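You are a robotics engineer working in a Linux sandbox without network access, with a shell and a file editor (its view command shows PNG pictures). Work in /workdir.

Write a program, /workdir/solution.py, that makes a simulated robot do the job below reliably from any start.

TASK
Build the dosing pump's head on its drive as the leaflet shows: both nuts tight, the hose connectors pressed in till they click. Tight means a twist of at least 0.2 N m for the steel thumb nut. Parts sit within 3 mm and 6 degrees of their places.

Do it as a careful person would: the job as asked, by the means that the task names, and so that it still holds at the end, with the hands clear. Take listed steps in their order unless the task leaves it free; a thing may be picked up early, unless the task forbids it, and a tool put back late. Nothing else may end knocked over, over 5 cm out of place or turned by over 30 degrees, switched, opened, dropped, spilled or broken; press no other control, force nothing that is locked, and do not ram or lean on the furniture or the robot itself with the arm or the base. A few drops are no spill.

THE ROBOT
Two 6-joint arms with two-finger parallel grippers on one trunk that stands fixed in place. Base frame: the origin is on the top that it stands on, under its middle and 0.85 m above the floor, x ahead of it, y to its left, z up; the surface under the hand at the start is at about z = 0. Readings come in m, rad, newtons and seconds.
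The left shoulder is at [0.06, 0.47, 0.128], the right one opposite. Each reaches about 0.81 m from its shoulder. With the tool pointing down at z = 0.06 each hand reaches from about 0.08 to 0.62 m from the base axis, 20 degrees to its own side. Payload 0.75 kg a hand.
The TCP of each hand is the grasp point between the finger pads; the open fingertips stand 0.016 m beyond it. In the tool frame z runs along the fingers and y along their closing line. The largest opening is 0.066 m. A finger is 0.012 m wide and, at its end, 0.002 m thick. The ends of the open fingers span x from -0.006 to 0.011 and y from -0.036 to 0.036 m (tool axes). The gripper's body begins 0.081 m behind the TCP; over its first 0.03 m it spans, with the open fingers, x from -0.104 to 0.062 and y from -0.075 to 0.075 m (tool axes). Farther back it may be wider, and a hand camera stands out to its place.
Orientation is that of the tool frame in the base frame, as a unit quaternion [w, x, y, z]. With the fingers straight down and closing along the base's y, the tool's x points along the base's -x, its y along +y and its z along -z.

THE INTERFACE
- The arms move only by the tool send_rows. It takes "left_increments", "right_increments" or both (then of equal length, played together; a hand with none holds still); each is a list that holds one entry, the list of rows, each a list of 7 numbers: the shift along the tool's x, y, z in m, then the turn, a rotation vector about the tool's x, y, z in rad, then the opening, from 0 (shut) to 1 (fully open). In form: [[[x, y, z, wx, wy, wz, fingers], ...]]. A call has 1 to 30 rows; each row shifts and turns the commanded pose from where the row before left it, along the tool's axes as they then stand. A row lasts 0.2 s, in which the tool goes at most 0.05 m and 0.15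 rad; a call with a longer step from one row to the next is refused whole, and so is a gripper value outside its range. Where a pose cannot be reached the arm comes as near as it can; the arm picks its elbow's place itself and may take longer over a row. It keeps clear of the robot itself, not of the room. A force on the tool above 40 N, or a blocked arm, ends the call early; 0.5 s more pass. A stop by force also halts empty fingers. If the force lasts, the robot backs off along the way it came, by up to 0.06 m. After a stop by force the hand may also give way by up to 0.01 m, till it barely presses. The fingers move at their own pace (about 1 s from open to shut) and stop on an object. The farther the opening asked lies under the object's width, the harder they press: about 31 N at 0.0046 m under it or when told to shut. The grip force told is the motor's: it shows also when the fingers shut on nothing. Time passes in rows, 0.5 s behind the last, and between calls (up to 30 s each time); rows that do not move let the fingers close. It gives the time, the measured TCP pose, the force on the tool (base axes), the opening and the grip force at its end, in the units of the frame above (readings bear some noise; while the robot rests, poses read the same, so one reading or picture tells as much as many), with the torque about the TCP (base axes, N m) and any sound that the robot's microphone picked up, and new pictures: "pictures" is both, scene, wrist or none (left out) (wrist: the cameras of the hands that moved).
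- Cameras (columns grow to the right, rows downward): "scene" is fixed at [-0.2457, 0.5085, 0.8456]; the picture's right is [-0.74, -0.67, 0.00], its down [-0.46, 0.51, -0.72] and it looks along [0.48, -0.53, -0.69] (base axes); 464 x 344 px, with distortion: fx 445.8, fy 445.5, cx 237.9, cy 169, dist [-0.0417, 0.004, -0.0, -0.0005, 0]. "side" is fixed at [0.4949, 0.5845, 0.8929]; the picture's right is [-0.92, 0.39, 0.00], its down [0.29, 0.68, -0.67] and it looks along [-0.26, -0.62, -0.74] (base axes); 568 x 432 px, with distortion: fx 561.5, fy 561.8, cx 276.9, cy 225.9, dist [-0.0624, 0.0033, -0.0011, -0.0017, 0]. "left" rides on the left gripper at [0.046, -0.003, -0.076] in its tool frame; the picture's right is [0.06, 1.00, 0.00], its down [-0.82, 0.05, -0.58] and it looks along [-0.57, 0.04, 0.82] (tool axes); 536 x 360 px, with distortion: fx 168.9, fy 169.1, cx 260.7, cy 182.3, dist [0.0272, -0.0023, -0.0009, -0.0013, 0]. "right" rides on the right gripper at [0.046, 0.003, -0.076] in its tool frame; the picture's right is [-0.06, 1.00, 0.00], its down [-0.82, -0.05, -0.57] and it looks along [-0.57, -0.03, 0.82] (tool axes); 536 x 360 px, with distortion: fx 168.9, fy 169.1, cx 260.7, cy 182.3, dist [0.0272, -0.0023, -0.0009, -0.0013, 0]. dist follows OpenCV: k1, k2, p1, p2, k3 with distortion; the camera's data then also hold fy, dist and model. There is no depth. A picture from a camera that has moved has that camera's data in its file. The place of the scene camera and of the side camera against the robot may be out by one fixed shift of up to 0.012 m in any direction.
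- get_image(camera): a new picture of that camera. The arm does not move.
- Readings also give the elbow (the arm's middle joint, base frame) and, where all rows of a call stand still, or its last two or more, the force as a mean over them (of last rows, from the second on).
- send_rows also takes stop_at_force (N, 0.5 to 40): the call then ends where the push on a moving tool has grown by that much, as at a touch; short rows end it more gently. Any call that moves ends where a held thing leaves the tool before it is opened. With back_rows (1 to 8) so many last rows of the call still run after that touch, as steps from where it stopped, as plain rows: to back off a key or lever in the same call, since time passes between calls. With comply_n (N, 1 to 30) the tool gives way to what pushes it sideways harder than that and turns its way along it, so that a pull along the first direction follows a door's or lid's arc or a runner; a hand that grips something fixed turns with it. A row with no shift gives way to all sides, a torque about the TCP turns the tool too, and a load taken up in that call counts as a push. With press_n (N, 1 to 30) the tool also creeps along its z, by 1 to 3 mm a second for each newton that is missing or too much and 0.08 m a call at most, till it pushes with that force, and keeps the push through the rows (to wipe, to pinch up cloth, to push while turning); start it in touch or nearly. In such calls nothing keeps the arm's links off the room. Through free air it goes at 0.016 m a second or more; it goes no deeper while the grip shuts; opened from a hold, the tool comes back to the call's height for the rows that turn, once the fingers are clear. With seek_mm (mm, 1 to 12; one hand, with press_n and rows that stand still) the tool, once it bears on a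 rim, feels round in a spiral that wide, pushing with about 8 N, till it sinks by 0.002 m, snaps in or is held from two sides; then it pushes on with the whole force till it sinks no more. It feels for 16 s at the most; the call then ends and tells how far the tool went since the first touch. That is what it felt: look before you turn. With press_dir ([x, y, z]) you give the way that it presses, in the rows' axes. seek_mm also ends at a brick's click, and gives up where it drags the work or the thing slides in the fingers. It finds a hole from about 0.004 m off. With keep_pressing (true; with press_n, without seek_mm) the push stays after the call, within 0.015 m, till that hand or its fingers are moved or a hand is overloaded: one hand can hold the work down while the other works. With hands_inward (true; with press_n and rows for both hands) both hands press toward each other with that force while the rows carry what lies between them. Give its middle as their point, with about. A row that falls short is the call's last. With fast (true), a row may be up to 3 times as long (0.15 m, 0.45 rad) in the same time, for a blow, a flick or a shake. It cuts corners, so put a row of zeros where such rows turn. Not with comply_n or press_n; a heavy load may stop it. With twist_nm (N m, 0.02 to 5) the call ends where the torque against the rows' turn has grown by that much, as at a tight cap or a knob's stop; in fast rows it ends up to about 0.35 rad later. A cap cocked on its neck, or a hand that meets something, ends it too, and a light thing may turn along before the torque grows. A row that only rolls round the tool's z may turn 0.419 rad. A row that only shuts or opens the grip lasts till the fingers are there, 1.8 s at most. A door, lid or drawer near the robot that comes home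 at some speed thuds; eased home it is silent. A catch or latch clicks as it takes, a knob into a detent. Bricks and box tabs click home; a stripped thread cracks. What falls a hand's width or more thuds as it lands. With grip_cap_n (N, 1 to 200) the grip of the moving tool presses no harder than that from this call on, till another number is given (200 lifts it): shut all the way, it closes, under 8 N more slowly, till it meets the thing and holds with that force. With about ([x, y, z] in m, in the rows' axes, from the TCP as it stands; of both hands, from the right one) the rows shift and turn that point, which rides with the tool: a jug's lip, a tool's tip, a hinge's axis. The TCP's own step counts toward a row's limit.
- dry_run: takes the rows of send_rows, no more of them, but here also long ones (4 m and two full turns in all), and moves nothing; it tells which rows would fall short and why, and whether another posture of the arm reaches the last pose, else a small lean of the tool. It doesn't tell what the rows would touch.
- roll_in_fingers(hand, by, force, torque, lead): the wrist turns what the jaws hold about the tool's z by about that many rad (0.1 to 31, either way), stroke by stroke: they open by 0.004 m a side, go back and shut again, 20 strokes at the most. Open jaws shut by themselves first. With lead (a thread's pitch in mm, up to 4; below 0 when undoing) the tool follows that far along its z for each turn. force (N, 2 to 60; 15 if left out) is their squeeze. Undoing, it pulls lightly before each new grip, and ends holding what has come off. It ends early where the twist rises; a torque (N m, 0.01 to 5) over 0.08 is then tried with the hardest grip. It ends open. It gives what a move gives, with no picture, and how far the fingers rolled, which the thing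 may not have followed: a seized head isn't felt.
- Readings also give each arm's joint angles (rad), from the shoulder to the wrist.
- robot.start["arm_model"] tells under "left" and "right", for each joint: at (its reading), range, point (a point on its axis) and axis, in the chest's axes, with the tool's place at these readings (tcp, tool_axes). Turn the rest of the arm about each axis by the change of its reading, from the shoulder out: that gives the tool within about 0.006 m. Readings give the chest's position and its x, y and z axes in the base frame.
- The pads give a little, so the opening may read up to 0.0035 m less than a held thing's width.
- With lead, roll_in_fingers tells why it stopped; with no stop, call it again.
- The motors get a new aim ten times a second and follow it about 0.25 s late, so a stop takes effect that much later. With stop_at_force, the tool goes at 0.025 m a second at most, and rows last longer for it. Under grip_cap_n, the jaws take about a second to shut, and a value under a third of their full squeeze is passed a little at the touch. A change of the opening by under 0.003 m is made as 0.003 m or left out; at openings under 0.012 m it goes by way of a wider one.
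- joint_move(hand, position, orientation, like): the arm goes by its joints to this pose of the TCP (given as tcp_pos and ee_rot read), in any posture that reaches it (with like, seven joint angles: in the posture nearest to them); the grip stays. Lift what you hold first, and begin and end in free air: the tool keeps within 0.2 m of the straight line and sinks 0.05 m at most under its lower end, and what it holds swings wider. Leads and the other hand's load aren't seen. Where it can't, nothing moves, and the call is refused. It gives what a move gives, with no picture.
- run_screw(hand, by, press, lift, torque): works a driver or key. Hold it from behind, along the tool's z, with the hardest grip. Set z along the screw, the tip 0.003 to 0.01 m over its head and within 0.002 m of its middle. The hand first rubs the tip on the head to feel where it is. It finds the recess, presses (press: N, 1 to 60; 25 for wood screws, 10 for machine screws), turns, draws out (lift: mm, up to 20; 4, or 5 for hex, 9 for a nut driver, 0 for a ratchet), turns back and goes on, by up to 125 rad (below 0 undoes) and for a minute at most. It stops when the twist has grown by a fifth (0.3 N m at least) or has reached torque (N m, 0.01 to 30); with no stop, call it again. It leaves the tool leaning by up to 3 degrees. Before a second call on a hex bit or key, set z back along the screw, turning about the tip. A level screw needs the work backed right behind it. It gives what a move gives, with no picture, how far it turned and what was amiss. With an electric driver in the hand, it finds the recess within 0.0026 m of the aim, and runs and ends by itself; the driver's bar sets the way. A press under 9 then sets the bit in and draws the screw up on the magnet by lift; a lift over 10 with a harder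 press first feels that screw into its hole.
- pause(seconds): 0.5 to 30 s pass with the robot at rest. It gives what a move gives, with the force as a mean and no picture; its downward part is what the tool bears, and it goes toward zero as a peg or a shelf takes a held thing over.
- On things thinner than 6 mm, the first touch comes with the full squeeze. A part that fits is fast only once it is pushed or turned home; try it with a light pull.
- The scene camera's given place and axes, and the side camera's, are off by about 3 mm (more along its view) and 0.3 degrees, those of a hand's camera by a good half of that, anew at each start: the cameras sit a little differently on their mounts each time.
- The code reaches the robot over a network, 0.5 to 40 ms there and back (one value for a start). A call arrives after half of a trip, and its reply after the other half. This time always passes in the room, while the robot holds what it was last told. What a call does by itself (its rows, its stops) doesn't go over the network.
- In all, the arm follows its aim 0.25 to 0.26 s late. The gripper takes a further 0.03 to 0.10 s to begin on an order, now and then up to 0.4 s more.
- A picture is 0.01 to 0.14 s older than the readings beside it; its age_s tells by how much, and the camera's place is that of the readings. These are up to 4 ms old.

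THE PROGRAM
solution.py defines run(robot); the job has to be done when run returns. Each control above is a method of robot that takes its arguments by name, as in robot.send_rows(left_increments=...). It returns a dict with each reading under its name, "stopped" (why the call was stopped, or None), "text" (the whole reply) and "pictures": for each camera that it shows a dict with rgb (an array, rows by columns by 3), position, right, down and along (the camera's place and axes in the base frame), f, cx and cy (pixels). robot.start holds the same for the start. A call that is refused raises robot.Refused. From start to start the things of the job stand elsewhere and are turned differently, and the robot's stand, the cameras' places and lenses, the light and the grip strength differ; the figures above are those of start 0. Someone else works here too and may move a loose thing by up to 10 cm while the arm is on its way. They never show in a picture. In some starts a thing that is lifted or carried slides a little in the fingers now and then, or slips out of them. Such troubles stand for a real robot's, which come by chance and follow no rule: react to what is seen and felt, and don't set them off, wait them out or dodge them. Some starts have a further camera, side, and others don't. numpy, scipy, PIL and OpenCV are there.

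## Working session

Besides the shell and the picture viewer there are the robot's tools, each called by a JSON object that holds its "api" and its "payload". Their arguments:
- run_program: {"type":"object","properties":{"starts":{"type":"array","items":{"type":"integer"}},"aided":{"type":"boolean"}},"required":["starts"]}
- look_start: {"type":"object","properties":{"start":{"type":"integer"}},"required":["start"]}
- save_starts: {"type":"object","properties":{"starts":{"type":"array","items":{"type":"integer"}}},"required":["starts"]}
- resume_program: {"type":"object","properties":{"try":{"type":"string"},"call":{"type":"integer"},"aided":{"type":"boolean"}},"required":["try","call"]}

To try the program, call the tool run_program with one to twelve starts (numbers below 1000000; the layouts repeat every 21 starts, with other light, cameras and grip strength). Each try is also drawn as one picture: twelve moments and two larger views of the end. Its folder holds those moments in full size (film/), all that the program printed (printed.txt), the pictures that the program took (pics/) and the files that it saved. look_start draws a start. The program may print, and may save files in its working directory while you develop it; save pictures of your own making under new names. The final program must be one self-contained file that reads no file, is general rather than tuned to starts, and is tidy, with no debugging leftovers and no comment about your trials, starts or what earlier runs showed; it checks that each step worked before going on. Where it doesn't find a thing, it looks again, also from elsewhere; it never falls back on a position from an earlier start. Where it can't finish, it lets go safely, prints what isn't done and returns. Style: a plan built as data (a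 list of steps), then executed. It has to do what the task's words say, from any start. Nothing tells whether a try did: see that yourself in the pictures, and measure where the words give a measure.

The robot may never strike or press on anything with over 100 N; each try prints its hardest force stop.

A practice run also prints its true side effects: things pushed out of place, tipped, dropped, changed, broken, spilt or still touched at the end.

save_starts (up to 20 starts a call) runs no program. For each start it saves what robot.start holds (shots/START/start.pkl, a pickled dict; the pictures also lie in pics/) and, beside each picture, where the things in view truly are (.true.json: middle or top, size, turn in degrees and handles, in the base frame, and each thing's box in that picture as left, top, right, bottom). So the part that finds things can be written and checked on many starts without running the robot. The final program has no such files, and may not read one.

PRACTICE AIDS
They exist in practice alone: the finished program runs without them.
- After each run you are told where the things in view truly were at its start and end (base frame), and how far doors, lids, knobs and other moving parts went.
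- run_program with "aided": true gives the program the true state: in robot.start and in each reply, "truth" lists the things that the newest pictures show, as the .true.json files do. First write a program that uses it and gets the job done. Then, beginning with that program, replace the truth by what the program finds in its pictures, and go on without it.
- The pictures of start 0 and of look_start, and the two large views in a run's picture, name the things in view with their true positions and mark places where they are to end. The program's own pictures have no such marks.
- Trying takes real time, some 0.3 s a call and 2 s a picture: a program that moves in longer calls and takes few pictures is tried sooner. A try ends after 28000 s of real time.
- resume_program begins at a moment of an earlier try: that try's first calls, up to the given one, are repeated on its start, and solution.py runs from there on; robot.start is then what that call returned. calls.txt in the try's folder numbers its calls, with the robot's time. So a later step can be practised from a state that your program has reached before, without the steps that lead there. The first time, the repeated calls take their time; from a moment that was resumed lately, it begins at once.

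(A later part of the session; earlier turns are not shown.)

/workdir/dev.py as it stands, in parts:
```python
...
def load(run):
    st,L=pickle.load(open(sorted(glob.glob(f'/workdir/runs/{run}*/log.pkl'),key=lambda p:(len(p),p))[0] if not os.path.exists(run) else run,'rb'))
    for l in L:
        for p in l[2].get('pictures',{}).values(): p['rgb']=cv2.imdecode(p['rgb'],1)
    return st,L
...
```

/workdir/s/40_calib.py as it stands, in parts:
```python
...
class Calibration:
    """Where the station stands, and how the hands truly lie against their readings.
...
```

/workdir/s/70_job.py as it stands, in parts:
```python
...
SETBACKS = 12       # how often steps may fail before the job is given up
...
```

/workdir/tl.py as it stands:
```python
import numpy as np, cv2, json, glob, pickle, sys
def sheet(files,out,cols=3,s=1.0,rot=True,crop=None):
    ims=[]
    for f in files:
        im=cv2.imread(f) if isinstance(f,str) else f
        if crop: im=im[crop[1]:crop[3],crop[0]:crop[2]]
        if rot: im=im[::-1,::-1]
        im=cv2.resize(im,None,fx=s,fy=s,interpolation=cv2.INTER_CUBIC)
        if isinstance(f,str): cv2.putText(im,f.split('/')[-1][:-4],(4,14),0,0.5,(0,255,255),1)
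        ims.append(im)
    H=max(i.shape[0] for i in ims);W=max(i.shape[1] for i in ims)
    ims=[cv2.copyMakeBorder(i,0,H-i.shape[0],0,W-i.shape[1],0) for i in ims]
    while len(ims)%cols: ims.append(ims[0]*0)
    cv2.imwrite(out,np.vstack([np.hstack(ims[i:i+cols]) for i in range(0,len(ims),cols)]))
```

```bash
cd /workdir
for s in 22 34 39; do grep -B7 -A0 "setback: the roller" runs/025_start$s/dbg.txt | grep -v "refit\|grip miss" | cut -c1-230 | head -30; echo; done
```

```text
[100 118]    load 0.79 holder 0.76/104 [-0.3  0.1 -0.1] 0.6 fit 0.73/33 [-0.8 -0.2 -0.1] [-0.3 -0.1 -0. ] slid 0.73 [-1.3 -0.2  0.8] 0 at [  0.8  24.1 127.4] TRUE-est [-0.6 -0.9 -0.4] tilt 1/1
[102 119]    load 0.79 holder 0.69/108 [-0.4 -0.1 -0. ] 1.0 fit 0.76/33 [-0.7 -0.1  0. ] [-0.4 -0.4 -0. ] slid 0.76 [-1.2 -0.1  0.8] 0 at [  0.9  19.7 117. ] TRUE-est [-1.6 -0.5 -0. ] tilt 0/0
[104 120]    load 0.79 holder 0.68/110 [-0.3 -0.3  0. ] 1.0 fit 0.76/33 [-0.8 -0.1 -0. ] [-0.3 -0.1 -0. ] slid 0.76 [-1.2 -0.1  0.9] 0 at [  0.9  20.1 118.7] TRUE-est [-1.5 -0.9  0.3] tilt 1/0
[106 122]    load 0.67 holder 0.60/107 [-0.4  0.   0. ] 1.5 fit 0.79/31 [-0.5 -0.1  0. ] [-0.  -0.9  0. ] slid 0.80 [-0.7  0.   0.3] -2 at [ -1.   19.5 105.7] TRUE-est [-0.7  0.7  0.3] tilt 1/1
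[106 122]    tap (0, 0) sunk 7.77 off [-1.2 -1. ] [-0.3, 0.6, 2.4]
[108 123]    load 0.64 holder 0.62/109 [-0.1  0.2  0. ] 2.5 fit 0.82/33 [-0.6 -0.  -0. ] [-0.2 -1.4 -0. ] slid 0.80 [-0.5  0.  -0.1] -3 at [ -0.3  21.2 102.6] TRUE-est [-1.5 -0.   0.4] tilt 1/1
[112 126] on seat roller 0.44/30@88.3 0.43/36@93.3 0.38/52@97.5 0.33/53@103.3 0.26/53@108.0 0.28/53@114.3 [ 0.2 20.4 88.3] 0.06
[112 126] ** setback: the roller does not sit in its place
--
[153 199]    load 0.69 holder 0.51/76 [ 0.   0.1 -0. ] 0.8 fit 0.79/33 [-0.5  0.  -0.1] [-0.1 -1.3 -0. ] slid 0.78 [-1.3  0.1  1.2] 1 at [-20.   -0.1 118.8] TRUE-est [ 0.   0.5 -0.8] tilt 0/2
[155 200]    load 0.67 holder 0.46/79 [ 0.4  0.4 -0. ] 0.8 fit 0.83/33 [-0.6  0.1 -0.1] [ 0.1 -0.4 -0. ] slid 0.82 [-1.2  0.1  1. ] 1 at [-19.3  -0.1 117.2] TRUE-est [ 0.3  0.6 -0.2] tilt 2/1
[157 202]    load 0.65 holder 0.50/75 [ 0.   0.3 -0. ] 0.8 fit 0.83/33 [-0.6  0.  -0.1] [-0.1 -0.2 -0. ] slid 0.82 [-1.2  0.1  1. ] 1 at [-21.2  -0.3 116.5] TRUE-est [ 0.1  0.7 -0.5] tilt 1/0
[159 203]    load 0.74 holder 0.55/66 [0.  0.4 0. ] -0.0 fit 0.82/33 [-0.5  0.  -0.1] [-0.1 -1.4 -0. ] slid 0.83 [-1.   0.1  0.6] 0 at [-20.7  -1.  107.3] TRUE-est [ 0.7  0.5 -0.3] tilt 1/1
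[159 203]    tap (0, 0) sunk 6.21 off [-0.2 -1.3] [0.8, 1.7, 3.2]
[161 204]    load 0.73 holder 0.61/68 [ 0.8  0.3 -0.1] 0.7 fit 0.80/33 [-0.5  0.1 -0.2] [-0.1 -1.3 -0. ] slid 0.80 [ 0.2  0.1 -1.4] -3 at [-20.3  -0.1 103.5] TRUE-est [ 0.3  0.6 -0.5] tilt 2/0
[165 208] on seat roller 0.87/30@88.8 0.88/38@90.6 0.57/52@97.2 0.35/52@103.1 0.36/52@108.7 0.29/53@114.8 [-20.5   0.5  90.6] 0.24
[165 208] ** setback: the roller does not sit in its place

[69 91]    load 1.0  fit 0.79/32 [-0.3 -0.1 -0.2] [ 0.1 -0.4  0. ] slid 0.84 [ 0.4 -0.1 -1.8] -1 at [ 99.4 -54.5  45.3] TRUE-est [-0.4 -0.5 -0.3] tilt 1/0
[71 93]    load 0.78 holder 0.80/68 [-0.1  0.1 -0. ] -0.4 fit 0.88/32 [-0.4 -0.1 -0. ] [-0.1  0.6 -0. ] slid 0.89 [-1.  -0.1  1.1] 2 at [ 18.3   2.8 124.6] TRUE-est [-0.3  0.2  0.4] tilt 1/1
[73 94]    load 0.8 holder 0.81/74 [ 0.   0.  -0.1] -0.1 fit 0.88/32 [-0.4 -0.1 -0. ] [-0.   0.7 -0. ] slid 0.90 [-1.  -0.1  1.1] 2 at [ 21.   0. 118.] TRUE-est [-0. -0.  0.] tilt 1/0
[75 96]    load 0.73 holder 0.75/71 [ 0.1 -0.  -0. ] -1.7 fit 0.80/32 [-0.3 -0.  -0.1] [ 0.2 -0.3  0. ] slid 0.88 [ 0.9 -0.1 -2.4] -3 at [ 20.6   0.7 107.5] TRUE-est [-0.6 -0.7  0.5] tilt 1/1
[75 96]    tap (0, 0) sunk 5.99 off [0.1 0.2] [2.2, 2.3, 3.4]
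[77 97]    load 0.69 holder 0.64/72 [ 0.1 -0.1 -0. ] -1.4 fit 0.81/32 [-0.2  0.  -0.2] [ 0.2 -0.5  0.1] slid 0.88 [ 0.9 -0.  -2.5] -2 at [ 21.   -0.5 102.6] TRUE-est [ 0.  -0.5  0.4] tilt 1/0
[81 100] on seat roller 0.39/30@88.4 0.33/37@93.1 0.27/51@98.7 0.23/52@103.2 0.19/52@108.3 0.18/52@113.1 [20.6  0.3 88.4] 0.06
[81 100] ** setback: the roller does not sit in its place
--
[126 172]    load 0.74 holder 0.55/60 [ 0.1 -0.  -0.1] 0.5 fit 0.87/33 [-0.2 -0.2  0. ] [-0.1 -1.1 -0. ] slid 0.92 [-1.1 -0.2  1.6] 1 at [ 23.   -0.9 116.7] TRUE-est [-0.  -0.1 -0.7] tilt 2/0
[128 173]    load 0.66 holder 0.52/58 [ 0.1 -0.  -0. ] -1.3 fit 0.78/33 [-0.2 -0.2 -0.1] [-0.1 -1.4 -0. ] slid 0.85 [ 0.1 -0.1 -0.7] -3 at [ 20.2  -0.6 106.2] TRUE-est [-0.2 -0.4 -0.2] tilt 2/0
[128 173]    tap (0, 0) sunk 7.33 off [-0.3 -1.2] [2.1, 0.8, 3.8]
[130 174]    load 0.68 holder 0.56/60 [ 0.  0. -0.] 0.9 fit 0.79/33 [-0.2 -0.2 -0.1] [-0.1 -1.4 -0. ] slid 0.85 [ 0.1 -0.1 -0.8] -3 at [ 21.1  -1.3 105.6] TRUE-est [-0.1  0.3 -0.6] tilt 2/0
[132 176]    load 0.65 holder 0.51/60 [ 0. -0. -0.] 1.1 fit 0.81/33 [-0.2 -0.1 -0.1] [-0.  -1.4 -0. ] slid 0.85 [-0.  -0.1 -0.5] -3 at [ 21.3  -1.2 105.4] TRUE-est [-0.3  0.2 -0.4] tilt 2/0
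[134 177]    load 0.68 holder 0.54/62 [ 0.7 -0.5 -0. ] -0.4 fit 0.82/33 [-0.2 -0.1 -0.1] [-0.1 -1.4 -0. ] slid 0.84 [-0.  -0.1 -0.5] -2 at [ 21.4   0.8 105.2] TRUE-est [ 0.6 -0.8 -0.2] tilt 2/1
[136 178]    load 0.66 holder 0.62/61 [0.3 0.1 0. ] -1.7 fit 0.78/33 [-0.2 -0.1 -0.1] [-0.1 -1.1 -0. ] slid 0.80 [-0.1 -0.1 -0.5] -2 at [ 22.    0.9 105. ] TRUE-est [-0.  -0.9 -0. ] tilt 2/1
[136 178] ** setback: the roller sticks on its way down
--
[186 259]    load 0.67 holder 0.62/110 [-0.1  0.6 -0.1] -2.0 fit 0.83/31 [-0. -0. -0.] [-0.2  0.5 -0. ] slid 0.87 [-1.  -0.   2.2] 2 at [ -1.5  21.1 118.3] TRUE-est [ 1.5 -0.1 -1.3] tilt 2/0
[188 260]    load 0.69 holder 0.62/107 [-0.2  0.6 -0. ] -2.2 fit 0.88/31 [-0.  -0.1 -0. ] [-0.   0.6 -0. ] slid 0.94 [-0.8 -0.2  1.6] 2 at [  0.5  20.3 117. ] TRUE-est [ 1.5 -0.3 -1. ] tilt 2/0
[190 261]    load 0.69 holder 0.64/107 [-0.2  0.6 -0. ] -2.0 fit 0.89/31 [ 0.  -0.1  0. ] [-0.   0.5 -0. ] slid 0.94 [-1.  -0.2  2.1] 2 at [  0.   19.5 118.8] TRUE-est [ 1.  -0.5 -0.8] tilt 2/0
[192 263]    load 0.74 holder 0.64/107 [ 0.   0.3 -0. ] -0.6 fit 0.89/31 [-0.  -0.1  0. ] [-0.1  0.6 -0. ] slid 0.93 [-0.9 -0.   2. ] 2 at [  0.2  21.1 107.5] TRUE-est [ 0.8  0.9 -1.5] tilt 1/0
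[192 263]    tap (0, 0) sunk 6.05 off [0.7 0.6] [1.3, 1.4, 4.3]
[194 264]    load 0.66 holder 0.58/105 [0.2 0.5 0. ] -1.4 fit 0.74/27 [ 0.2 -0.   0.1] [-0.1 -0.4  0. ] slid 0.83 [-0.8 -0.   1.8] 2 at [  0.1  20.6 100.7] TRUE-est [ 0.9  1.4 -1.7] tilt 1/1
[198 268] on seat roller 0.83/33@88.6 0.84/40@90.6 0.39/52@97.0 0.30/54@104.0 0.25/54@108.0 0.20/54@113.8 [ 0.4 20.2 90.6] 0.07
[198 268] ** setback: the roller does not sit in its place
--
[268 369]    load 0.66 holder 0.52/80 [-0.5  0.2 -0. ] -0.1 fit 0.77/31 [-0.  -0.1 -0.1] [ 0.1 -0.2  0. ] slid 0.82 [ 0.5 -0.1 -1.4] -1 at [ -0.  -20.2 117.1] TRUE-est [0.  0.2 0.9] tilt 1/0
[270 370]    load 0.67 holder 0.57/79 [-0.6  0.1 -0.1] 0.1 fit 0.79/31 [ 0.  -0.1 -0.1] [ 0.  -0.2 -0. ] slid 0.83 [ 0.6 -0.2 -1.4] -1 at [  1.4 -20.9 116.9] TRUE-est [-0.4 -0.1  1.1] tilt 1/0
[272 371]    load 0.67 holder 0.56/73 [-0.6  0.3 -0. ] 0.0 fit 0.84/31 [-0.  -0.1 -0.2] [ 0.1 -0.1  0. ] slid 0.85 [ 0.4 -0.1 -1. ] -1 at [  0.6 -20.7 107.6] TRUE-est [ 0.4 -0.3  1.4] tilt 1/0

[65 90]    load 0.89 holder 0.82/62 [0.  0.1 0. ] -0.9 fit 0.79/34 [-0.2 -0.1  0. ] [-0.4  0.4  0. ] slid 0.79 [-0.4 -0.1  0.5] 1 at [ 23.1  -1.2 117.3] TRUE-est [-0.1  0.2 -0.3] tilt 0/0
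[67 92]    load 0.88 holder 0.88/62 [-0.2  0.2  0. ] -1.0 fit 0.85/34 [-0.1 -0.1 -0. ] [-0.5 -0.8 -0. ] slid 0.84 [ 0.2  0.  -0.6] -2 at [ 19.4  -0.8 116.6] TRUE-est [-0.4 -0.2 -0.6] tilt 1/1
[69 92]    load 0.92 holder 0.87/63 [ 0.2  0.2 -0.1] 0.1 fit 0.82/34 [-0.3 -0.  -0. ] [-0.3  0.4  0. ] slid 0.82 [-0.3 -0.   0.1] 1 at [ 22.5  -0.9 119.7] TRUE-est [-0.5  0.9 -0.7] tilt 1/1
[71 94]    load 0.74 holder 0.88/57 [-0.6  0.3 -0. ] -0.5 fit 0.84/32 [-0.  0. -0.] [ 0.  -1.3 -0. ] slid 0.84 [ 0.1  0.1 -0.3] -2 at [ 20.5  -0.3 103.1] TRUE-est [-0.5  0.3 -0.1] tilt 0/2
[71 94]    tap (0, 0) sunk 10.36 off [ 0.  -0.2] [2.4, 2.2, 4.0]
[73 95]    load 0.68 holder 0.66/61 [ 0.2 -0.1 -0. ] 0.6 fit 0.85/33 [-0.1  0.1  0. ] [-0.  -1.2 -0. ] slid 0.84 [-0.1  0.1 -0. ] -2 at [ 20.4   1.9 102.9] TRUE-est [0.6 0.1 0.1] tilt 1/0
[77 99] on seat roller 0.30/30@88.7 0.35/38@93.8 0.25/53@98.6 0.23/53@103.7 0.21/53@108.3 0.16/53@112.6 [20.5 -0.1 93.8] 0.07
[77 99] ** setback: the roller does not sit in its place
--
[118 164]    load 0.83 holder 0.74/63 [ 0.  0. -0.] 1.4 fit 0.73/33 [-0.6 -0.1  0. ] [-0.1 -0.7 -0. ] slid 0.72 [-1.3 -0.1  1.1] 0 at [ 20.8  -0.4 117.2] TRUE-est [-0.8  0.4 -0.2] tilt 0/1
[120 166]    load 0.81 holder 0.71/62 [ 0.2 -0.2 -0. ] 0.3 fit 0.76/26 [-0.3  0.  -0.2] [ 0.  -0.8 -0. ] slid 0.72 [ 1.  -0.1 -1.9] 3 at [ 21.4  -0.2 106.7] TRUE-est [-0.4 -0.8  0.3] tilt 1/0
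[120 166]    tap (0, 0) sunk 6.77 off [ 0.9 -0. ] [-0.3, -1.6, 1.6]
[122 167]    load 0.83 holder 0.74/61 [ 0.1 -0.1 -0. ] -0.0 fit 0.75/27 [-0.3  0.  -0.2] [ 0.1 -0.9  0. ] slid 0.77 [ 0.3 -0.  -1.2] -2 at [ 21.1  -0.4 105.3] TRUE-est [-0.1 -0.6 -0.3] tilt 1/0
[124 168]    load 0.8 holder 0.70/61 [ 0.2 -0.1  0. ] -0.1 fit 0.74/26 [-0.3  0.  -0.2] [ 0. -1. -0.] slid 0.71 [-0.  -0.1 -0.6] 3 at [ 21.2  -0.2 105.1] TRUE-est [-0.2 -0.8 -0.1] tilt 1/1
[126 169]    load 0.77 holder 0.65/62 [ 0.2 -0.   0. ] -0.1 fit 0.77/26 [-0.3 -0.  -0.3] [-0.  -1.1 -0. ] slid 0.81 [-0.2 -0.1 -0.4] 3 at [ 21.6   0.  104.9] TRUE-est [ 0.4 -0.   0.1] tilt 1/1
[128 170]    load 0.74 holder 0.64/62 [0.4 0.1 0. ] -0.2 fit 0.86/26 [-0.4  0.  -0.2] [ 0.1 -0.8 -0. ] slid 0.88 [-0.  -0.  -0.9] -1 at [ 21.9   0.2 104.7] TRUE-est [ 0.1 -0.2  0.3] tilt 1/1
[128 170] ** setback: the roller sticks on its way down
```

```bash
cd /workdir && cat > t15.py <<'E'
"""t15.py run:idx[,idx..] ... -> v/a.png crops"""
from dev import *
import dev
opt={a.split('=')[0]:eval(a.split('=')[1]) for a in sys.argv[1:] if '=' in a}
crop=opt.get('crop',(170,150,370,330)); s=opt.get('s',2.2); ims=[]
for a in sys.argv[1:]:
    if '=' in a: continue
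    run,idx=a.split(':'); st,L=load(run)
    for i in map(int,idx.split(',')):
        while not L[i-1][2].get('pictures'): i-=1
        im=list(L[i-1][2]['pictures'].values())[0]['rgb'][::-1,::-1,::-1]
        if crop: im=im[crop[1]:crop[3],crop[0]:crop[2]]
        im=cv2.resize(im,None,fx=s,fy=s,interpolation=cv2.INTER_CUBIC); cv2.putText(im,f'{run[-7:]} {i}',(4,14),0,.5,(0,255,255),1); ims.append(im)
sheet(ims,'v/a.png',opt.get('cols',3),1,rot=False)
E
python3 t15.py 025_start22:112,165 025_start34:81,136 025_start39:77,128
```

```text
(no output)
```

View /workdir/v/a.png

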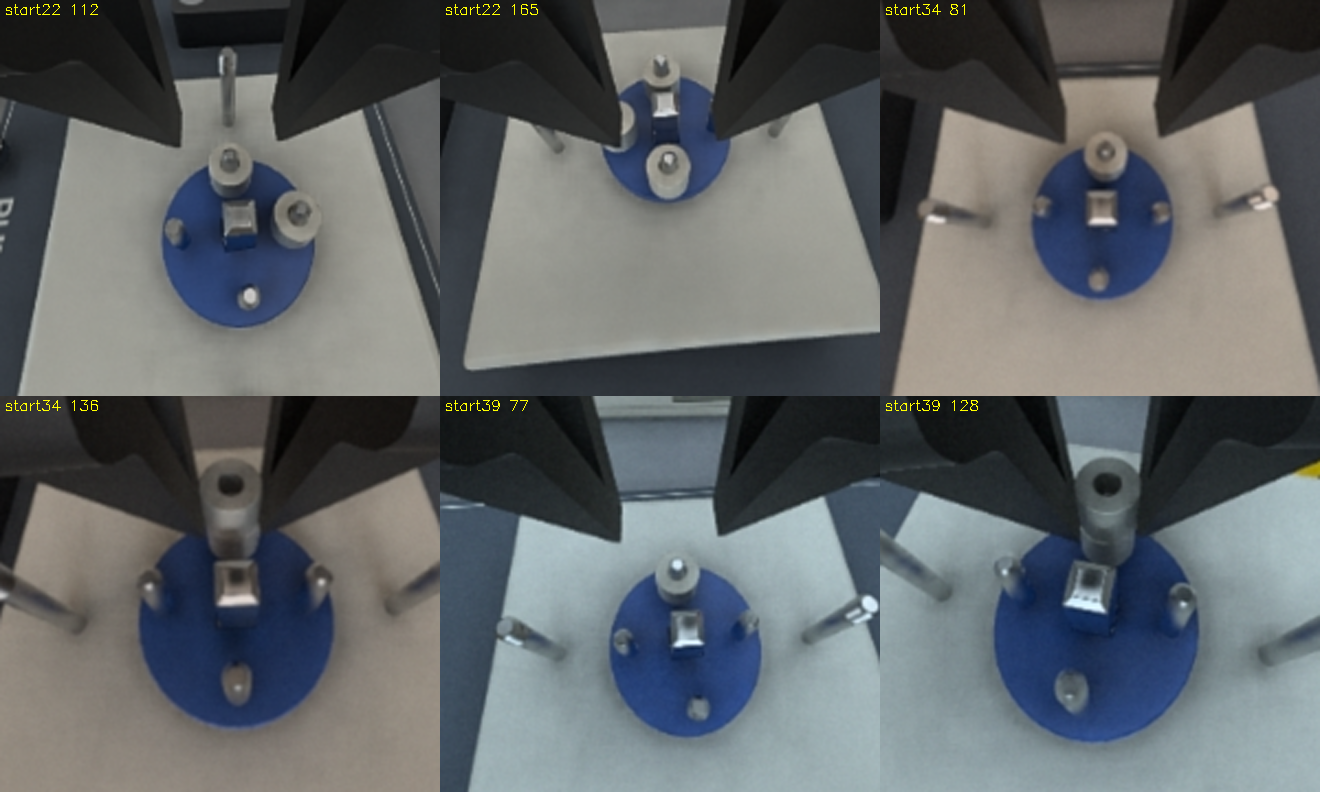

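```bash
cd /workdir && for s in 22 29 34 39; do grep -A1 "on seat" runs/025_start$s/dbg.txt | grep "on seat [cdn]" | cut -c1-150 | head -12; echo; done; grep -n "done: cover" -A42 runs/025_start29/dbg.txt | grep -v refit | cut -d- -f2- | cut -c1-220
```

```text
[239 315] on seat disc 0.85/86@100.8 0.86/86@101.3 0.21/102@110.8 [ -0.4  -0.4 101.3] 0.22
[273 347] on seat cassette 0.92/108@70.2 0.15/110@73.9 0.18/111@79.5 0.11/115@84.7 0.14/125@89.1 0.18/123@95.7 0.18/119@100.1 0.18/118@105.1 0.16/111@
[297 376] on seat cover 0.89/76@109.9 0.90/79@110.4 0.39/77@119.2 0.43/88@124.8 [  0.1  -0.3 110.4] 0.54
[316 397] on seat nut 0.92/52@130.0 0.88/52@131.5 [  0.3 -48.6 130. ] 0.03
[385 495] on seat nut 0.84/55@123.4 [  0.1 -49.  123.4] 0.13
[408 515] on seat nut 0.87/55@129.8 0.87/55@131.1 [  0.1  48.7 129.8] 0.07
[485 621] on seat nut 0.86/55@122.9 [  0.2  48.8 122.9] 0.03
[572 738] on seat connector 0.00/42@117.0 0.00/53@122.0 0.00/50@127.0 [-52. -46. 117.] 0.0
[604 804] on seat connector 0.00/69@117.0 0.00/86@122.0 0.00/88@127.0 [-52. -46. 122.] 0.0
[678 923] on seat connector 0.00/35@117.0 0.00/43@122.0 0.00/43@127.0 [-52. -46. 117.] 0.0
[732 1017] on seat connector 0.72/34@115.4 0.53/43@120.2 0.25/42@126.7 [-52.4 -46.1 115.4] 0.1
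[764 1065] on seat connector 0.00/35@117.0 0.00/43@122.0 0.00/43@127.1 [-52.   46.  127.1] 0.0

[199 200] on seat disc 0.82/89@101.1 0.82/89@101.4 0.26/109@110.4 [  0.5   0.3 101.1] 0.31
[222 230] on seat cassette 0.85/85@71.0 0.80/86@72.0 0.08/85@80.2 0.14/86@86.2 0.16/105@89.4 0.12/98@96.3 0.09/98@99.3 0.11/105@104.4 0.07/105@110.3 0
[248 257] on seat cover 0.94/71@109.7 0.95/72@109.8 0.44/74@115.9 0.35/93@124.0 [ -0.3  -0.2 109.8] 0.17
[275 288] on seat nut 0.92/51@130.0 0.90/51@131.5 [ -0.1 -49.3 130. ] 0.04
[427 520] on seat nut 0.15/65@129.1 0.17/62@134.0 [ -0.1 -49.1 134. ] 0.05
[463 588] on seat nut 0.00/0@129.3 0.00/0@134.3 [  0.  -49.  129.3] 0.0
[511 658] on seat nut 0.25/55@129.6 0.26/55@134.1 [ -0.1 -49.1 134.1] 0.1
[541 690] on seat nut 0.07/12@128.5 0.06/11@134.1 [  0.1 -49.  128.5] 0.01
[573 761] on seat nut 0.15/72@129.5 0.10/64@134.2 [  0.1 -49.6 129.5] 0.16
[615 835] on seat nut 0.00/0@129.3 0.00/0@134.3 [  0.  -49.  129.3] 0.0
[647 907] on seat nut 0.60/14@129.0 0.69/13@134.0 [ -0.1 -48.9 134. ] 0.05
[679 973] on seat nut 0.09/61@129.7 0.07/60@134.3 [  0.1 -49.1 129.7] 0.07

[333 459] on seat disc 0.81/59@100.5 0.83/88@100.8 0.17/107@110.2 [  0.1   0.2 100.8] 0.04
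[359 486] on seat cassette 0.94/94@69.8 0.22/100@76.8 0.18/96@79.3 0.12/106@84.9 0.21/106@89.3 0.16/108@94.6 0.14/106@100.5 0.19/101@105.4 0.18/103@11
[385 515] on seat cover 0.89/70@108.9 0.75/81@109.3 0.40/76@117.3 0.23/99@122.2 [ -0.   -0.1 108.9] 0.7
[408 536] on seat nut 0.73/55@128.8 0.27/56@133.1 [ -0.3 -48.8 128.8] 0.23
[475 634] on seat nut 0.70/54@122.8 [ -0.3 -49.1 122.8] 0.15
[507 671] on seat nut 0.21/60@129.0 0.17/60@133.0 [  0.   49.1 129. ] 0.03
[530 721] on seat nut 0.84/55@129.4 0.85/55@130.5 [ -0.6  48.7 130.5] 0.27
[678 936] on seat nut 0.97/55@123.6 [ -0.3  48.9 123.6] 0.26
[792 1144] on seat connector 0.00/69@117.0 0.00/86@122.0 0.00/88@127.0 [-52. -46. 127.] 0.0
[824 1213] on seat connector 0.00/35@117.0 0.00/44@122.0 0.00/44@127.0 [-52. -46. 117.] 0.0
[883 1328] on seat connector 0.00/44@117.0 0.00/57@122.0 0.00/56@127.0 [-52. -46. 117.] 0.0
[923 1401] on seat connector 0.00/69@117.0 0.00/85@122.0 0.00/88@127.0 [-52. -46. 127.] 0.0

[263 331] on seat disc 0.83/85@100.9 0.83/86@101.2 0.23/102@111.2 [ -0.    0.2 101.2] 0.11
[287 359] on seat cassette 0.91/105@69.7 0.12/98@74.9 0.20/109@79.0 0.11/114@85.1 0.20/117@89.1 0.17/122@94.5 0.13/120@100.1 0.21/114@104.7 0.16/108@1
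[321 393] on seat cover 0.97/52@109.2 0.97/52@109.4 0.26/52@118.6 0.24/76@122.8 [ -0.1   0.1 109.2] 0.51
[352 418] on seat nut 0.89/58@128.7 0.88/58@129.5 [ -0.1 -49.2 128.7] 0.18
[634 840] on seat nut 0.00/0@129.3 0.00/0@134.3 [  0.  -49.  129.3] 0.0
[816 1023] on seat nut 0.28/30@129.6 0.29/26@134.5 [  0.1 -49.3 134.5] 0.03
[962 1166] on seat nut 0.12/79@130.2 0.13/76@133.4 [ -0.2 -49.  133.4] 0.02
[1110 1310] on seat nut 0.00/0@129.3 0.00/0@134.3 [  0.  -49.  129.3] 0.0
[1246 1448] on seat nut 0.25/26@129.5 0.19/22@134.7 [ -0.1 -49.1 129.5] 0.08
[1396 1594] on seat nut 0.10/77@129.1 0.12/73@134.3 [  0.2 -49.  134.3] 0.16
[1523 1725] on seat nut 0.21/60@129.8 0.32/60@134.6 [ -1.2 -55.4 134.6] 0.14

177:[248 257] ** done: cover on the studs
[248 257] == state 8 call 248 cpu 48
[248 257] == route nut 1 on its stud [-121.1   71.2   16.2] [('right', np.float64(10.2), [0.0, -49.0, 129.0], 7)]
[252 272]    grip miss [1.4 1.6 1.1] [ 0.4 -0.3  0.1] vis-read [-0.3 -0.2 -0.4] TRUE-est [ 0.4 -1.  -0.4] tilt 0/0
[254 273]    grip miss [-1.7 -0.7  0.1] [0.  0.2 0.1] vis-read [-0.1 -0.2 -0.5] TRUE-est [ 0.5 -1.1 -0.4] tilt 0/0
[256 274]    grip miss [1.3 1.9 2.2] [ 0.3 -0.5  0.2] vis-read [-0.1 -0.2 -0.5] TRUE-est [ 0.5 -1.  -0.5] tilt 0/0
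[258 275]    grip miss [-1.4  0.9  0.1] [0.1 0.3 0.2] vis-read [-0.  -0.2 -0.4] TRUE-est [ 0.5 -0.8 -0.5] tilt 0/0
[259 276]    gripped 25.1 32.6
[261 277]    load 0.97  fit 0.74/38 [ 0.2 -0.   0. ] [0.  0.7 0. ] slid 0.75 [ 0.4  0.1 -0.2] 2 at [-121.    69.6   45.6] TRUE-est [ 0.4  0.5 -0.6] tilt 0/1
[263 280]    load 0.75 holder 0.74/165 [-0.1  0.3  0. ] 0.3 fit 0.75/38 [ 0.2 -0.1 -0.1] [-0.1  0.3 -0. ] slid 0.77 [ 0.6 -0.  -0.9] 1 at [  1.1 -53.1 145.3] TRUE-est [ 0.   0.9 -0.3] tilt 1/1
[265 281]    load 0.75 holder 0.75/179 [-0.3  0.6  0.1] 0.6 fit 0.72/38 [0.1 0.  0. ] [-0.   0.5 -0. ] slid 0.72 [0.2 0.1 0. ] 1 at [ -2.2 -46.9 138.1] TRUE-est [ 0.6  0.7 -0.1] tilt 1/0
[267 282]    load 0.73 holder 0.74/165 [-0.3  0.5  0.1] 0.5 fit 0.76/38 [ 0.2 -0.1  0. ] [-0.2  0.6 -0. ] slid 0.76 [ 0.5 -0.1 -0.3] 2 at [  0.  -48.8 136.9] TRUE-est [ 0.3  0.6 -0.9] tilt 1/0
[269 284]    load 0.69 holder 0.69/162 [ 0.2  0.4 -0. ] 0.4 fit 0.80/38 [0.2 0.  0.2] [0.1 0.7 0. ] slid 0.81 [0.1 0.2 0.7] 1 at [ -0.1 -49.5 129.2] TRUE-est [ 0.4  0.3 -0.2] tilt 0/0
[269 284]    tap (0, 0) sunk 4.81 off [-0.1 -0.5] [-0.1, -1.6, 7.0]
[271 285]    load 0.68 holder 0.70/162 [ 0.1  0.5 -0. ] 0.5 fit 0.81/38 [ 0.2 -0.1  0.1] [-0.   0.8 -0. ] slid 0.82 [ 0.4 -0.1  0.1] 2 at [ -0.1 -49.6 129.3] TRUE-est [ 0.4  0.4 -0.3] tilt 0/0
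[275 288] on seat nut 0.92/51@130.0 0.90/51@131.5 [ -0.1 -49.3 130. ] 0.04
[275 288] ** done: nut 1 on its stud
[275 288] == state 9 call 275 cpu 59
[279 296]    centre 0.75 holder 0.81/208 [0.1 0.1 0.2] 0.3 [ 0.8 -1.4 -1.4]
[281 297]    centre 0.77 holder 0.77/213 [-0.   0.1  0.2] 0.1 [-0.4  0.9  0.5]
[283 302]    stroke 0 2.86 23.9 [0.1, 0.12, 0.07] [0.1, -4.1, 0.1] 
[289 309]    centre 0.71 holder 0.75/211 [0.2 0.1 0.2] 0.4 [-0.3 -1.   0.2]
[291 315]    stroke 1 2.84 24.3 [-0.17, 0.07, 0.01] [4.1, 5.7, -0.1] 
[297 322]    centre 0.71 holder 0.70/211 [0.2 0.1 0.1] 0.3 [-1.2 -0.   0.4]
[299 327]    stroke 2 2.85 24.3 [0.15, -0.23, 0.04] [-0.9, -2.5, -0.5] 
[305 334]    centre 0.71 holder 0.68/215 [ 0.2 -0.1  0.2] 0.1 [1.3 1.  2. ]
[307 335]    centre 0.71 holder 0.67/211 [ 0.2 -0.   0.1] 0.0 [-0.4  0.3 -1. ]
[309 340]    stroke 3 2.85 24.7 [-0.21, -0.12, 0.08] [4.9, 5.5, -0.2] 
[315 347]    centre 0.71 holder 0.67/210 [0.1 0.  0.1] -0.0 [-0.4  0.5 -1.5]
[317 348]    centre 0.68 holder 0.64/213 [0.1 0.  0.1] 0.0 [ 0.6 -0.1  1.4]
[319 353]    stroke 4 2.84 24.7 [-0.11, 0.26, 0.02] [-0.1, 1.8, -1.1] 
[325 360]    centre 0.6 holder 0.61/209 [-0.4 -0.4  0.1] -0.5 [-2.7  1.6 -0.1]
[327 361]    centre 0.62 holder 0.59/210 [-0.3 -0.4 -0. ] -0.3 [ 0.2 -1.2 -1.6]
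[329 362]    centre 0.61 holder 0.60/209 [-0.4 -0.4  0.1] -0.3 [-0.4  0.3 -0.1]
[331 367]    stroke 5 2.85 24.7 [-0.25, 0.34, 0.05] [1.3, 1.1, 5.0] 
[337 374]    centre 0.53 holder 0.44/213 [-0.5  0.4  0.1] 0.1 [-0.6 -0.6  0.5]
[339 378]    !! stopped in row 13 (right hand): the torque grew by the amount asked; the commanded pose is now the measured one
[339 378]    stroke 6 1.42 23.2 [0.14, -0.18, -0.03] [-2.4, -2.0, 4.3] stopped in row 13 (right hand): the torque grew by the amount asked; the commanded pose is now the measured one
```

```bash
cd /workdir && grep -n "stroke 6 1.42" -A22 runs/025_start29/dbg.txt | grep -v "found\|refit" | cut -d- -f2- | cut -c1-250; echo; for s in 22 34 39; do grep "stroke\|wring\|setback\|done: nut" runs/025_start$s/dbg.txt | grep -v "roller\|connector" | sed 's/(right hand).*//' | cut -c1-150 | head -40; echo; done
```

```text
0.18, -0.03] [-2.4, -2.0, 4.3] stopped in row 13 (right hand): the torque grew by the amount asked; the commanded pose is now the measured one
[354 399]    wring 0.0 0.2 -0.04 -0.01 0.05 0.26 0.11 0.12 -0.09 0.28 0.31 0.01 0.02 0.03 0.11 0.16 2.4 0.03
[360 407]    centre 0.36 holder 0.12/150 [ 0.6 -0.  -0. ] -0.4 [ 37.8 -31.3   8.8]
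[361 408]    !! stops so far: 1 | stopped in row 6 (right hand): the arm was blocked (hand on something outside); the commanded pose is now the measured one
[361 408] ** setback: the right arm was stopped (stopped in row 6 (right hand): the arm was blocked (hand on something outside); the commanded pose is now the measured one)
[391 444] settle right 850 850 850 845 847 840 851 557
[391 444] settle left 354 354 354 354 354
[391 444] drive holder 0.20/257 [ 2.3 -3.3 -0. ] -1.1
[391 444] survey 0.48 1.0 0.36 0.4 0.93 0.2 0.4 0.56 0.55 0.6 0.72 0.82 0.61 []
[391 444] leaflet 0.87 103 [182.7  51.9   1.3]
[391 444] MISSED steel thumb nut [-217.9 -204.1   12. ] 43
[391 444] MISSED hose connector [-181.8  -60.4   15. ] 91
[391 444] MISSED hose connector [-162.7    6.2   15. ] 91
[391 444] == state 9 call 391 cpu 127
[395 482]    centre 0.29 holder 0.15/215 [ 0.1 -0.1 -0.1] 0.0 [ 0.2 -0.5 -0.8]
[397 484] ** setback: the nut is not on its stud
[427 520] settle right 595 595 595 771 771 770 769 769
[427 520] settle left 349 349 361 349 349
[427 520] drive holder 0.18/226 [ 1.5 -2.8  0. ] -1.4
[427 520] survey 0.14 0.62 0.72 0.35 0.56 0.59 0.42 0.6 0.82 0.88 0.87 0.5 0.99 []
[427 520] leaflet 0.65 140 [181.8  52.7   0.3]

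[316 397] ** done: nut 1 on its stud
[322 409]    stroke 0 2.85 24.7 [0.06, -0.17, 0.05] [-2.7, -4.3, 5.5] 
[330 421]    stroke 1 2.84 24.5 [0.18, -0.05, 0.02] [-1.0, -1.9, -5.4] 
[340 434]    stroke 2 2.84 25.0 [0.36, -0.09, -0.03] [-1.5, -1.7, -4.6] 
[348 447]    stroke 3 2.85 24.7 [-0.13, 0.28, 0.07] [3.4, 2.1, 4.9] 
[358 460]    stroke 4 2.84 24.7 [-0.06, 0.12, 0.03] [4.4, 7.0, -0.4] 
[366 472]    stroke 5 2.85 24.2 [0.09, 0.01, 0.07] [-0.6, -3.4, 0.4] 
[376 485]    stroke 6 1.5 24.5 [-0.21, 0.01, -0.28] [-0.4, -0.2, -0.1] stopped in row 13 
[381 491]    wring 0.0 0.25 0.3 0.29 0.39 0.35 1.58 0.08
[385 495] ** done: nut 1 tight
[408 515] ** done: nut 2 on its stud
[416 529]    stroke 0 2.85 24.7 [-0.02, 0.15, 0.05] [0.7, 0.7, -4.2] 
[426 543]    stroke 1 2.85 24.2 [-0.19, 0.29, 0.04] [1.2, 0.8, 5.5] 
[434 555]    stroke 2 2.84 24.2 [-0.08, 0.25, 0.05] [7.6, 14.8, 1.0] 
[442 567]    stroke 3 2.84 24.5 [0.04, 0.03, 0.05] [-0.7, -2.5, 0.4] 
[450 579]    stroke 4 2.85 24.5 [0.34, -0.06, 0.08] [-0.3, 0.9, -3.8] 
[460 592]    stroke 5 2.85 24.5 [-0.24, 0.2, 0.06] [-0.4, -0.4, 3.8] 
[472 606]    stroke 6 2.25 24.5 [-0.18, 0.18, -0.17] [1.7, 2.4, 2.2] stopped in row 15 
[481 617]    wring 0.0 0.18 0.18 0.17 0.26 0.24 0.25 0.3 0.31 0.32 2.58 0.06
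[485 621] ** done: nut 2 tight

[408 536] ** done: nut 1 on its stud
[414 548]    stroke 0 2.84 24.1 [0.07, -0.07, 0.07] [-1.8, -1.6, 2.4] 
[422 561]    stroke 1 2.84 24.1 [0.12, -0.24, 0.07] [-1.2, -0.9, -6.1] 
[430 573]    stroke 2 2.84 24.4 [0.21, -0.02, -0.01] [-1.9, -1.6, 3.5] 
[438 586]    stroke 3 2.84 24.8 [0.02, -0.26, 0.06] [0.0, -0.1, -3.5] 
[448 599]    stroke 4 2.84 24.8 [0.17, -0.12, 0.11] [-3.2, -4.0, -1.1] 
[456 611]    stroke 5 2.84 24.8 [-0.07, 0.15, 0.01] [7.2, 7.6, 0.7] 
[464 622]    stroke 6 1.3 24.4 [-0.22, 0.09, -0.29] [-0.5, 0.6, 1.7] stopped in row 12 
[471 631]    wring 0.0 0.32 0.27 0.31 0.28 0.3 0.31 0.36 1.39 0.08
[475 634] ** done: nut 1 tight
[477 637] ** setback: the nut is not where it was
[530 721] ** done: nut 2 on its stud
[540 735]    stroke 0 2.85 24.4 [0.05, -0.12, 0.02] [-0.7, -1.9, -4.9] 
[552 749]    stroke 1 2.85 24.4 [-0.05, 0.0, 0.0] [3.8, 5.2, -0.8] 
[564 763]    stroke 2 2.84 24.4 [-0.08, 0.3, 0.09] [1.0, 2.1, 3.8] 
[574 777]    stroke 3 2.84 24.8 [0.12, -0.3, 0.08] [-2.7, -3.9, 1.2] 
[584 790]    stroke 4 2.85 24.8 [-0.12, 0.08, 0.02] [6.7, 10.0, -0.1] 
[592 803]    stroke 5 2.84 24.8 [0.27, -0.05, 0.08] [-4.1, -6.7, -0.3] 
[604 818]    stroke 6 2.85 24.4 [0.27, -0.32, 0.07] [-6.4, -7.8, 1.1] 
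[612 831]    stroke 7 2.84 24.1 [0.0, 0.13, 0.07] [1.2, 2.4, -2.1] 
[624 844]    stroke 8 1.35 22.4 [0.17, -0.15, -0.2] [-2.0, 2.2, 3.0] stopped in row 13 
[630 852] ** setback: the right arm was stopped (stopped in row 4 
[671 928]    stroke 0 -2.78 24.4 [0.13, -0.2, -0.22] [2.7, 6.0, 1.3] stopped in row 2 
[674 932]    wring 0.0 0.22 0.35 0.35 -2.69 0.06
[678 936] ** done: nut 2 tight
[893 1370] ** setback: the right arm was stopped (stopped in row 10 

[352 418] ** done: nut 1 on its stud
[358 430]    stroke 0 2.85 24.8 [0.31, 0.04, -0.01] [-3.8, -5.7, 2.4] 
[368 443]    stroke 1 2.85 24.8 [0.02, -0.03, 0.08] [-0.4, -2.3, 1.5] 
[378 456]    stroke 2 2.84 24.4 [0.21, -0.08, 0.0] [-3.4, -3.6, 3.2] 
[388 468]    stroke 3 2.85 24.1 [0.01, 0.26, 0.02] [3.4, 2.8, 5.2] 
[400 482]    stroke 4 2.85 24.1 [-0.05, -0.04, 0.07] [1.1, 2.0, -2.5] 
[412 496]    stroke 5 2.84 24.4 [0.33, -0.05, 0.06] [-2.9, -4.1, 0.7] 
[424 509]    stroke 6 1.36 24.4 [-0.03, -0.02, -0.2] [-0.5, 1.0, -0.4] stopped in row 13 
[439 528]    wring 0.0 0.26 0.25 0.28 0.3 0.28 0.26 0.21 0.08 0.19 0.03 0.06 0.18 0.16 0.15 0.31 1.88 0.06
[451 538]    stroke 7 -2.69 24.1 [-0.16, -0.04, -0.38] [2.7, 3.4, -5.0] stopped in row 2 
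[466 556]    wring 0.0 0.21 0.08 0.17 0.18 0.21 -0.03 0.07 0.09 0.14 0.19 0.22 0.19 0.15 0.23 0.28 -2.27 0.07
[478 564]    stroke 8 -2.63 17.2 [0.06, -0.05, 0.05] [6.1, 6.6, 1.3] stopped in row 3 
[480 568] ** setback: the right arm was stopped (stopped in row 5 
[520 646] ** setback: the right arm was stopped (stopped in row 1 
[561 724] ** setback: the right arm was stopped (stopped in row 1 
[603 804] ** setback: the nut is not on its stud
[783 987] ** setback: the nut does not go onto its seat
[929 1129] ** setback: the nut does not go onto its seat
[1077 1274] ** setback: the nut does not go onto its seat
[1213 1411] ** setback: the nut does not go onto its seat
[1363 1557] ** setback: the nut does not go onto its seat
[1490 1689] ** setback: the right arm was stopped (stopped in row 5 
[1628 1826] ** setback: the nut does not go onto its seat
[1633 1833] ** not done: nut 1 on its stud
[1633 1833] ** not done: nut 1 tight
[1633 1833] ** not done: nut 2 on its stud
[1633 1833] ** not done: nut 2 tight
```

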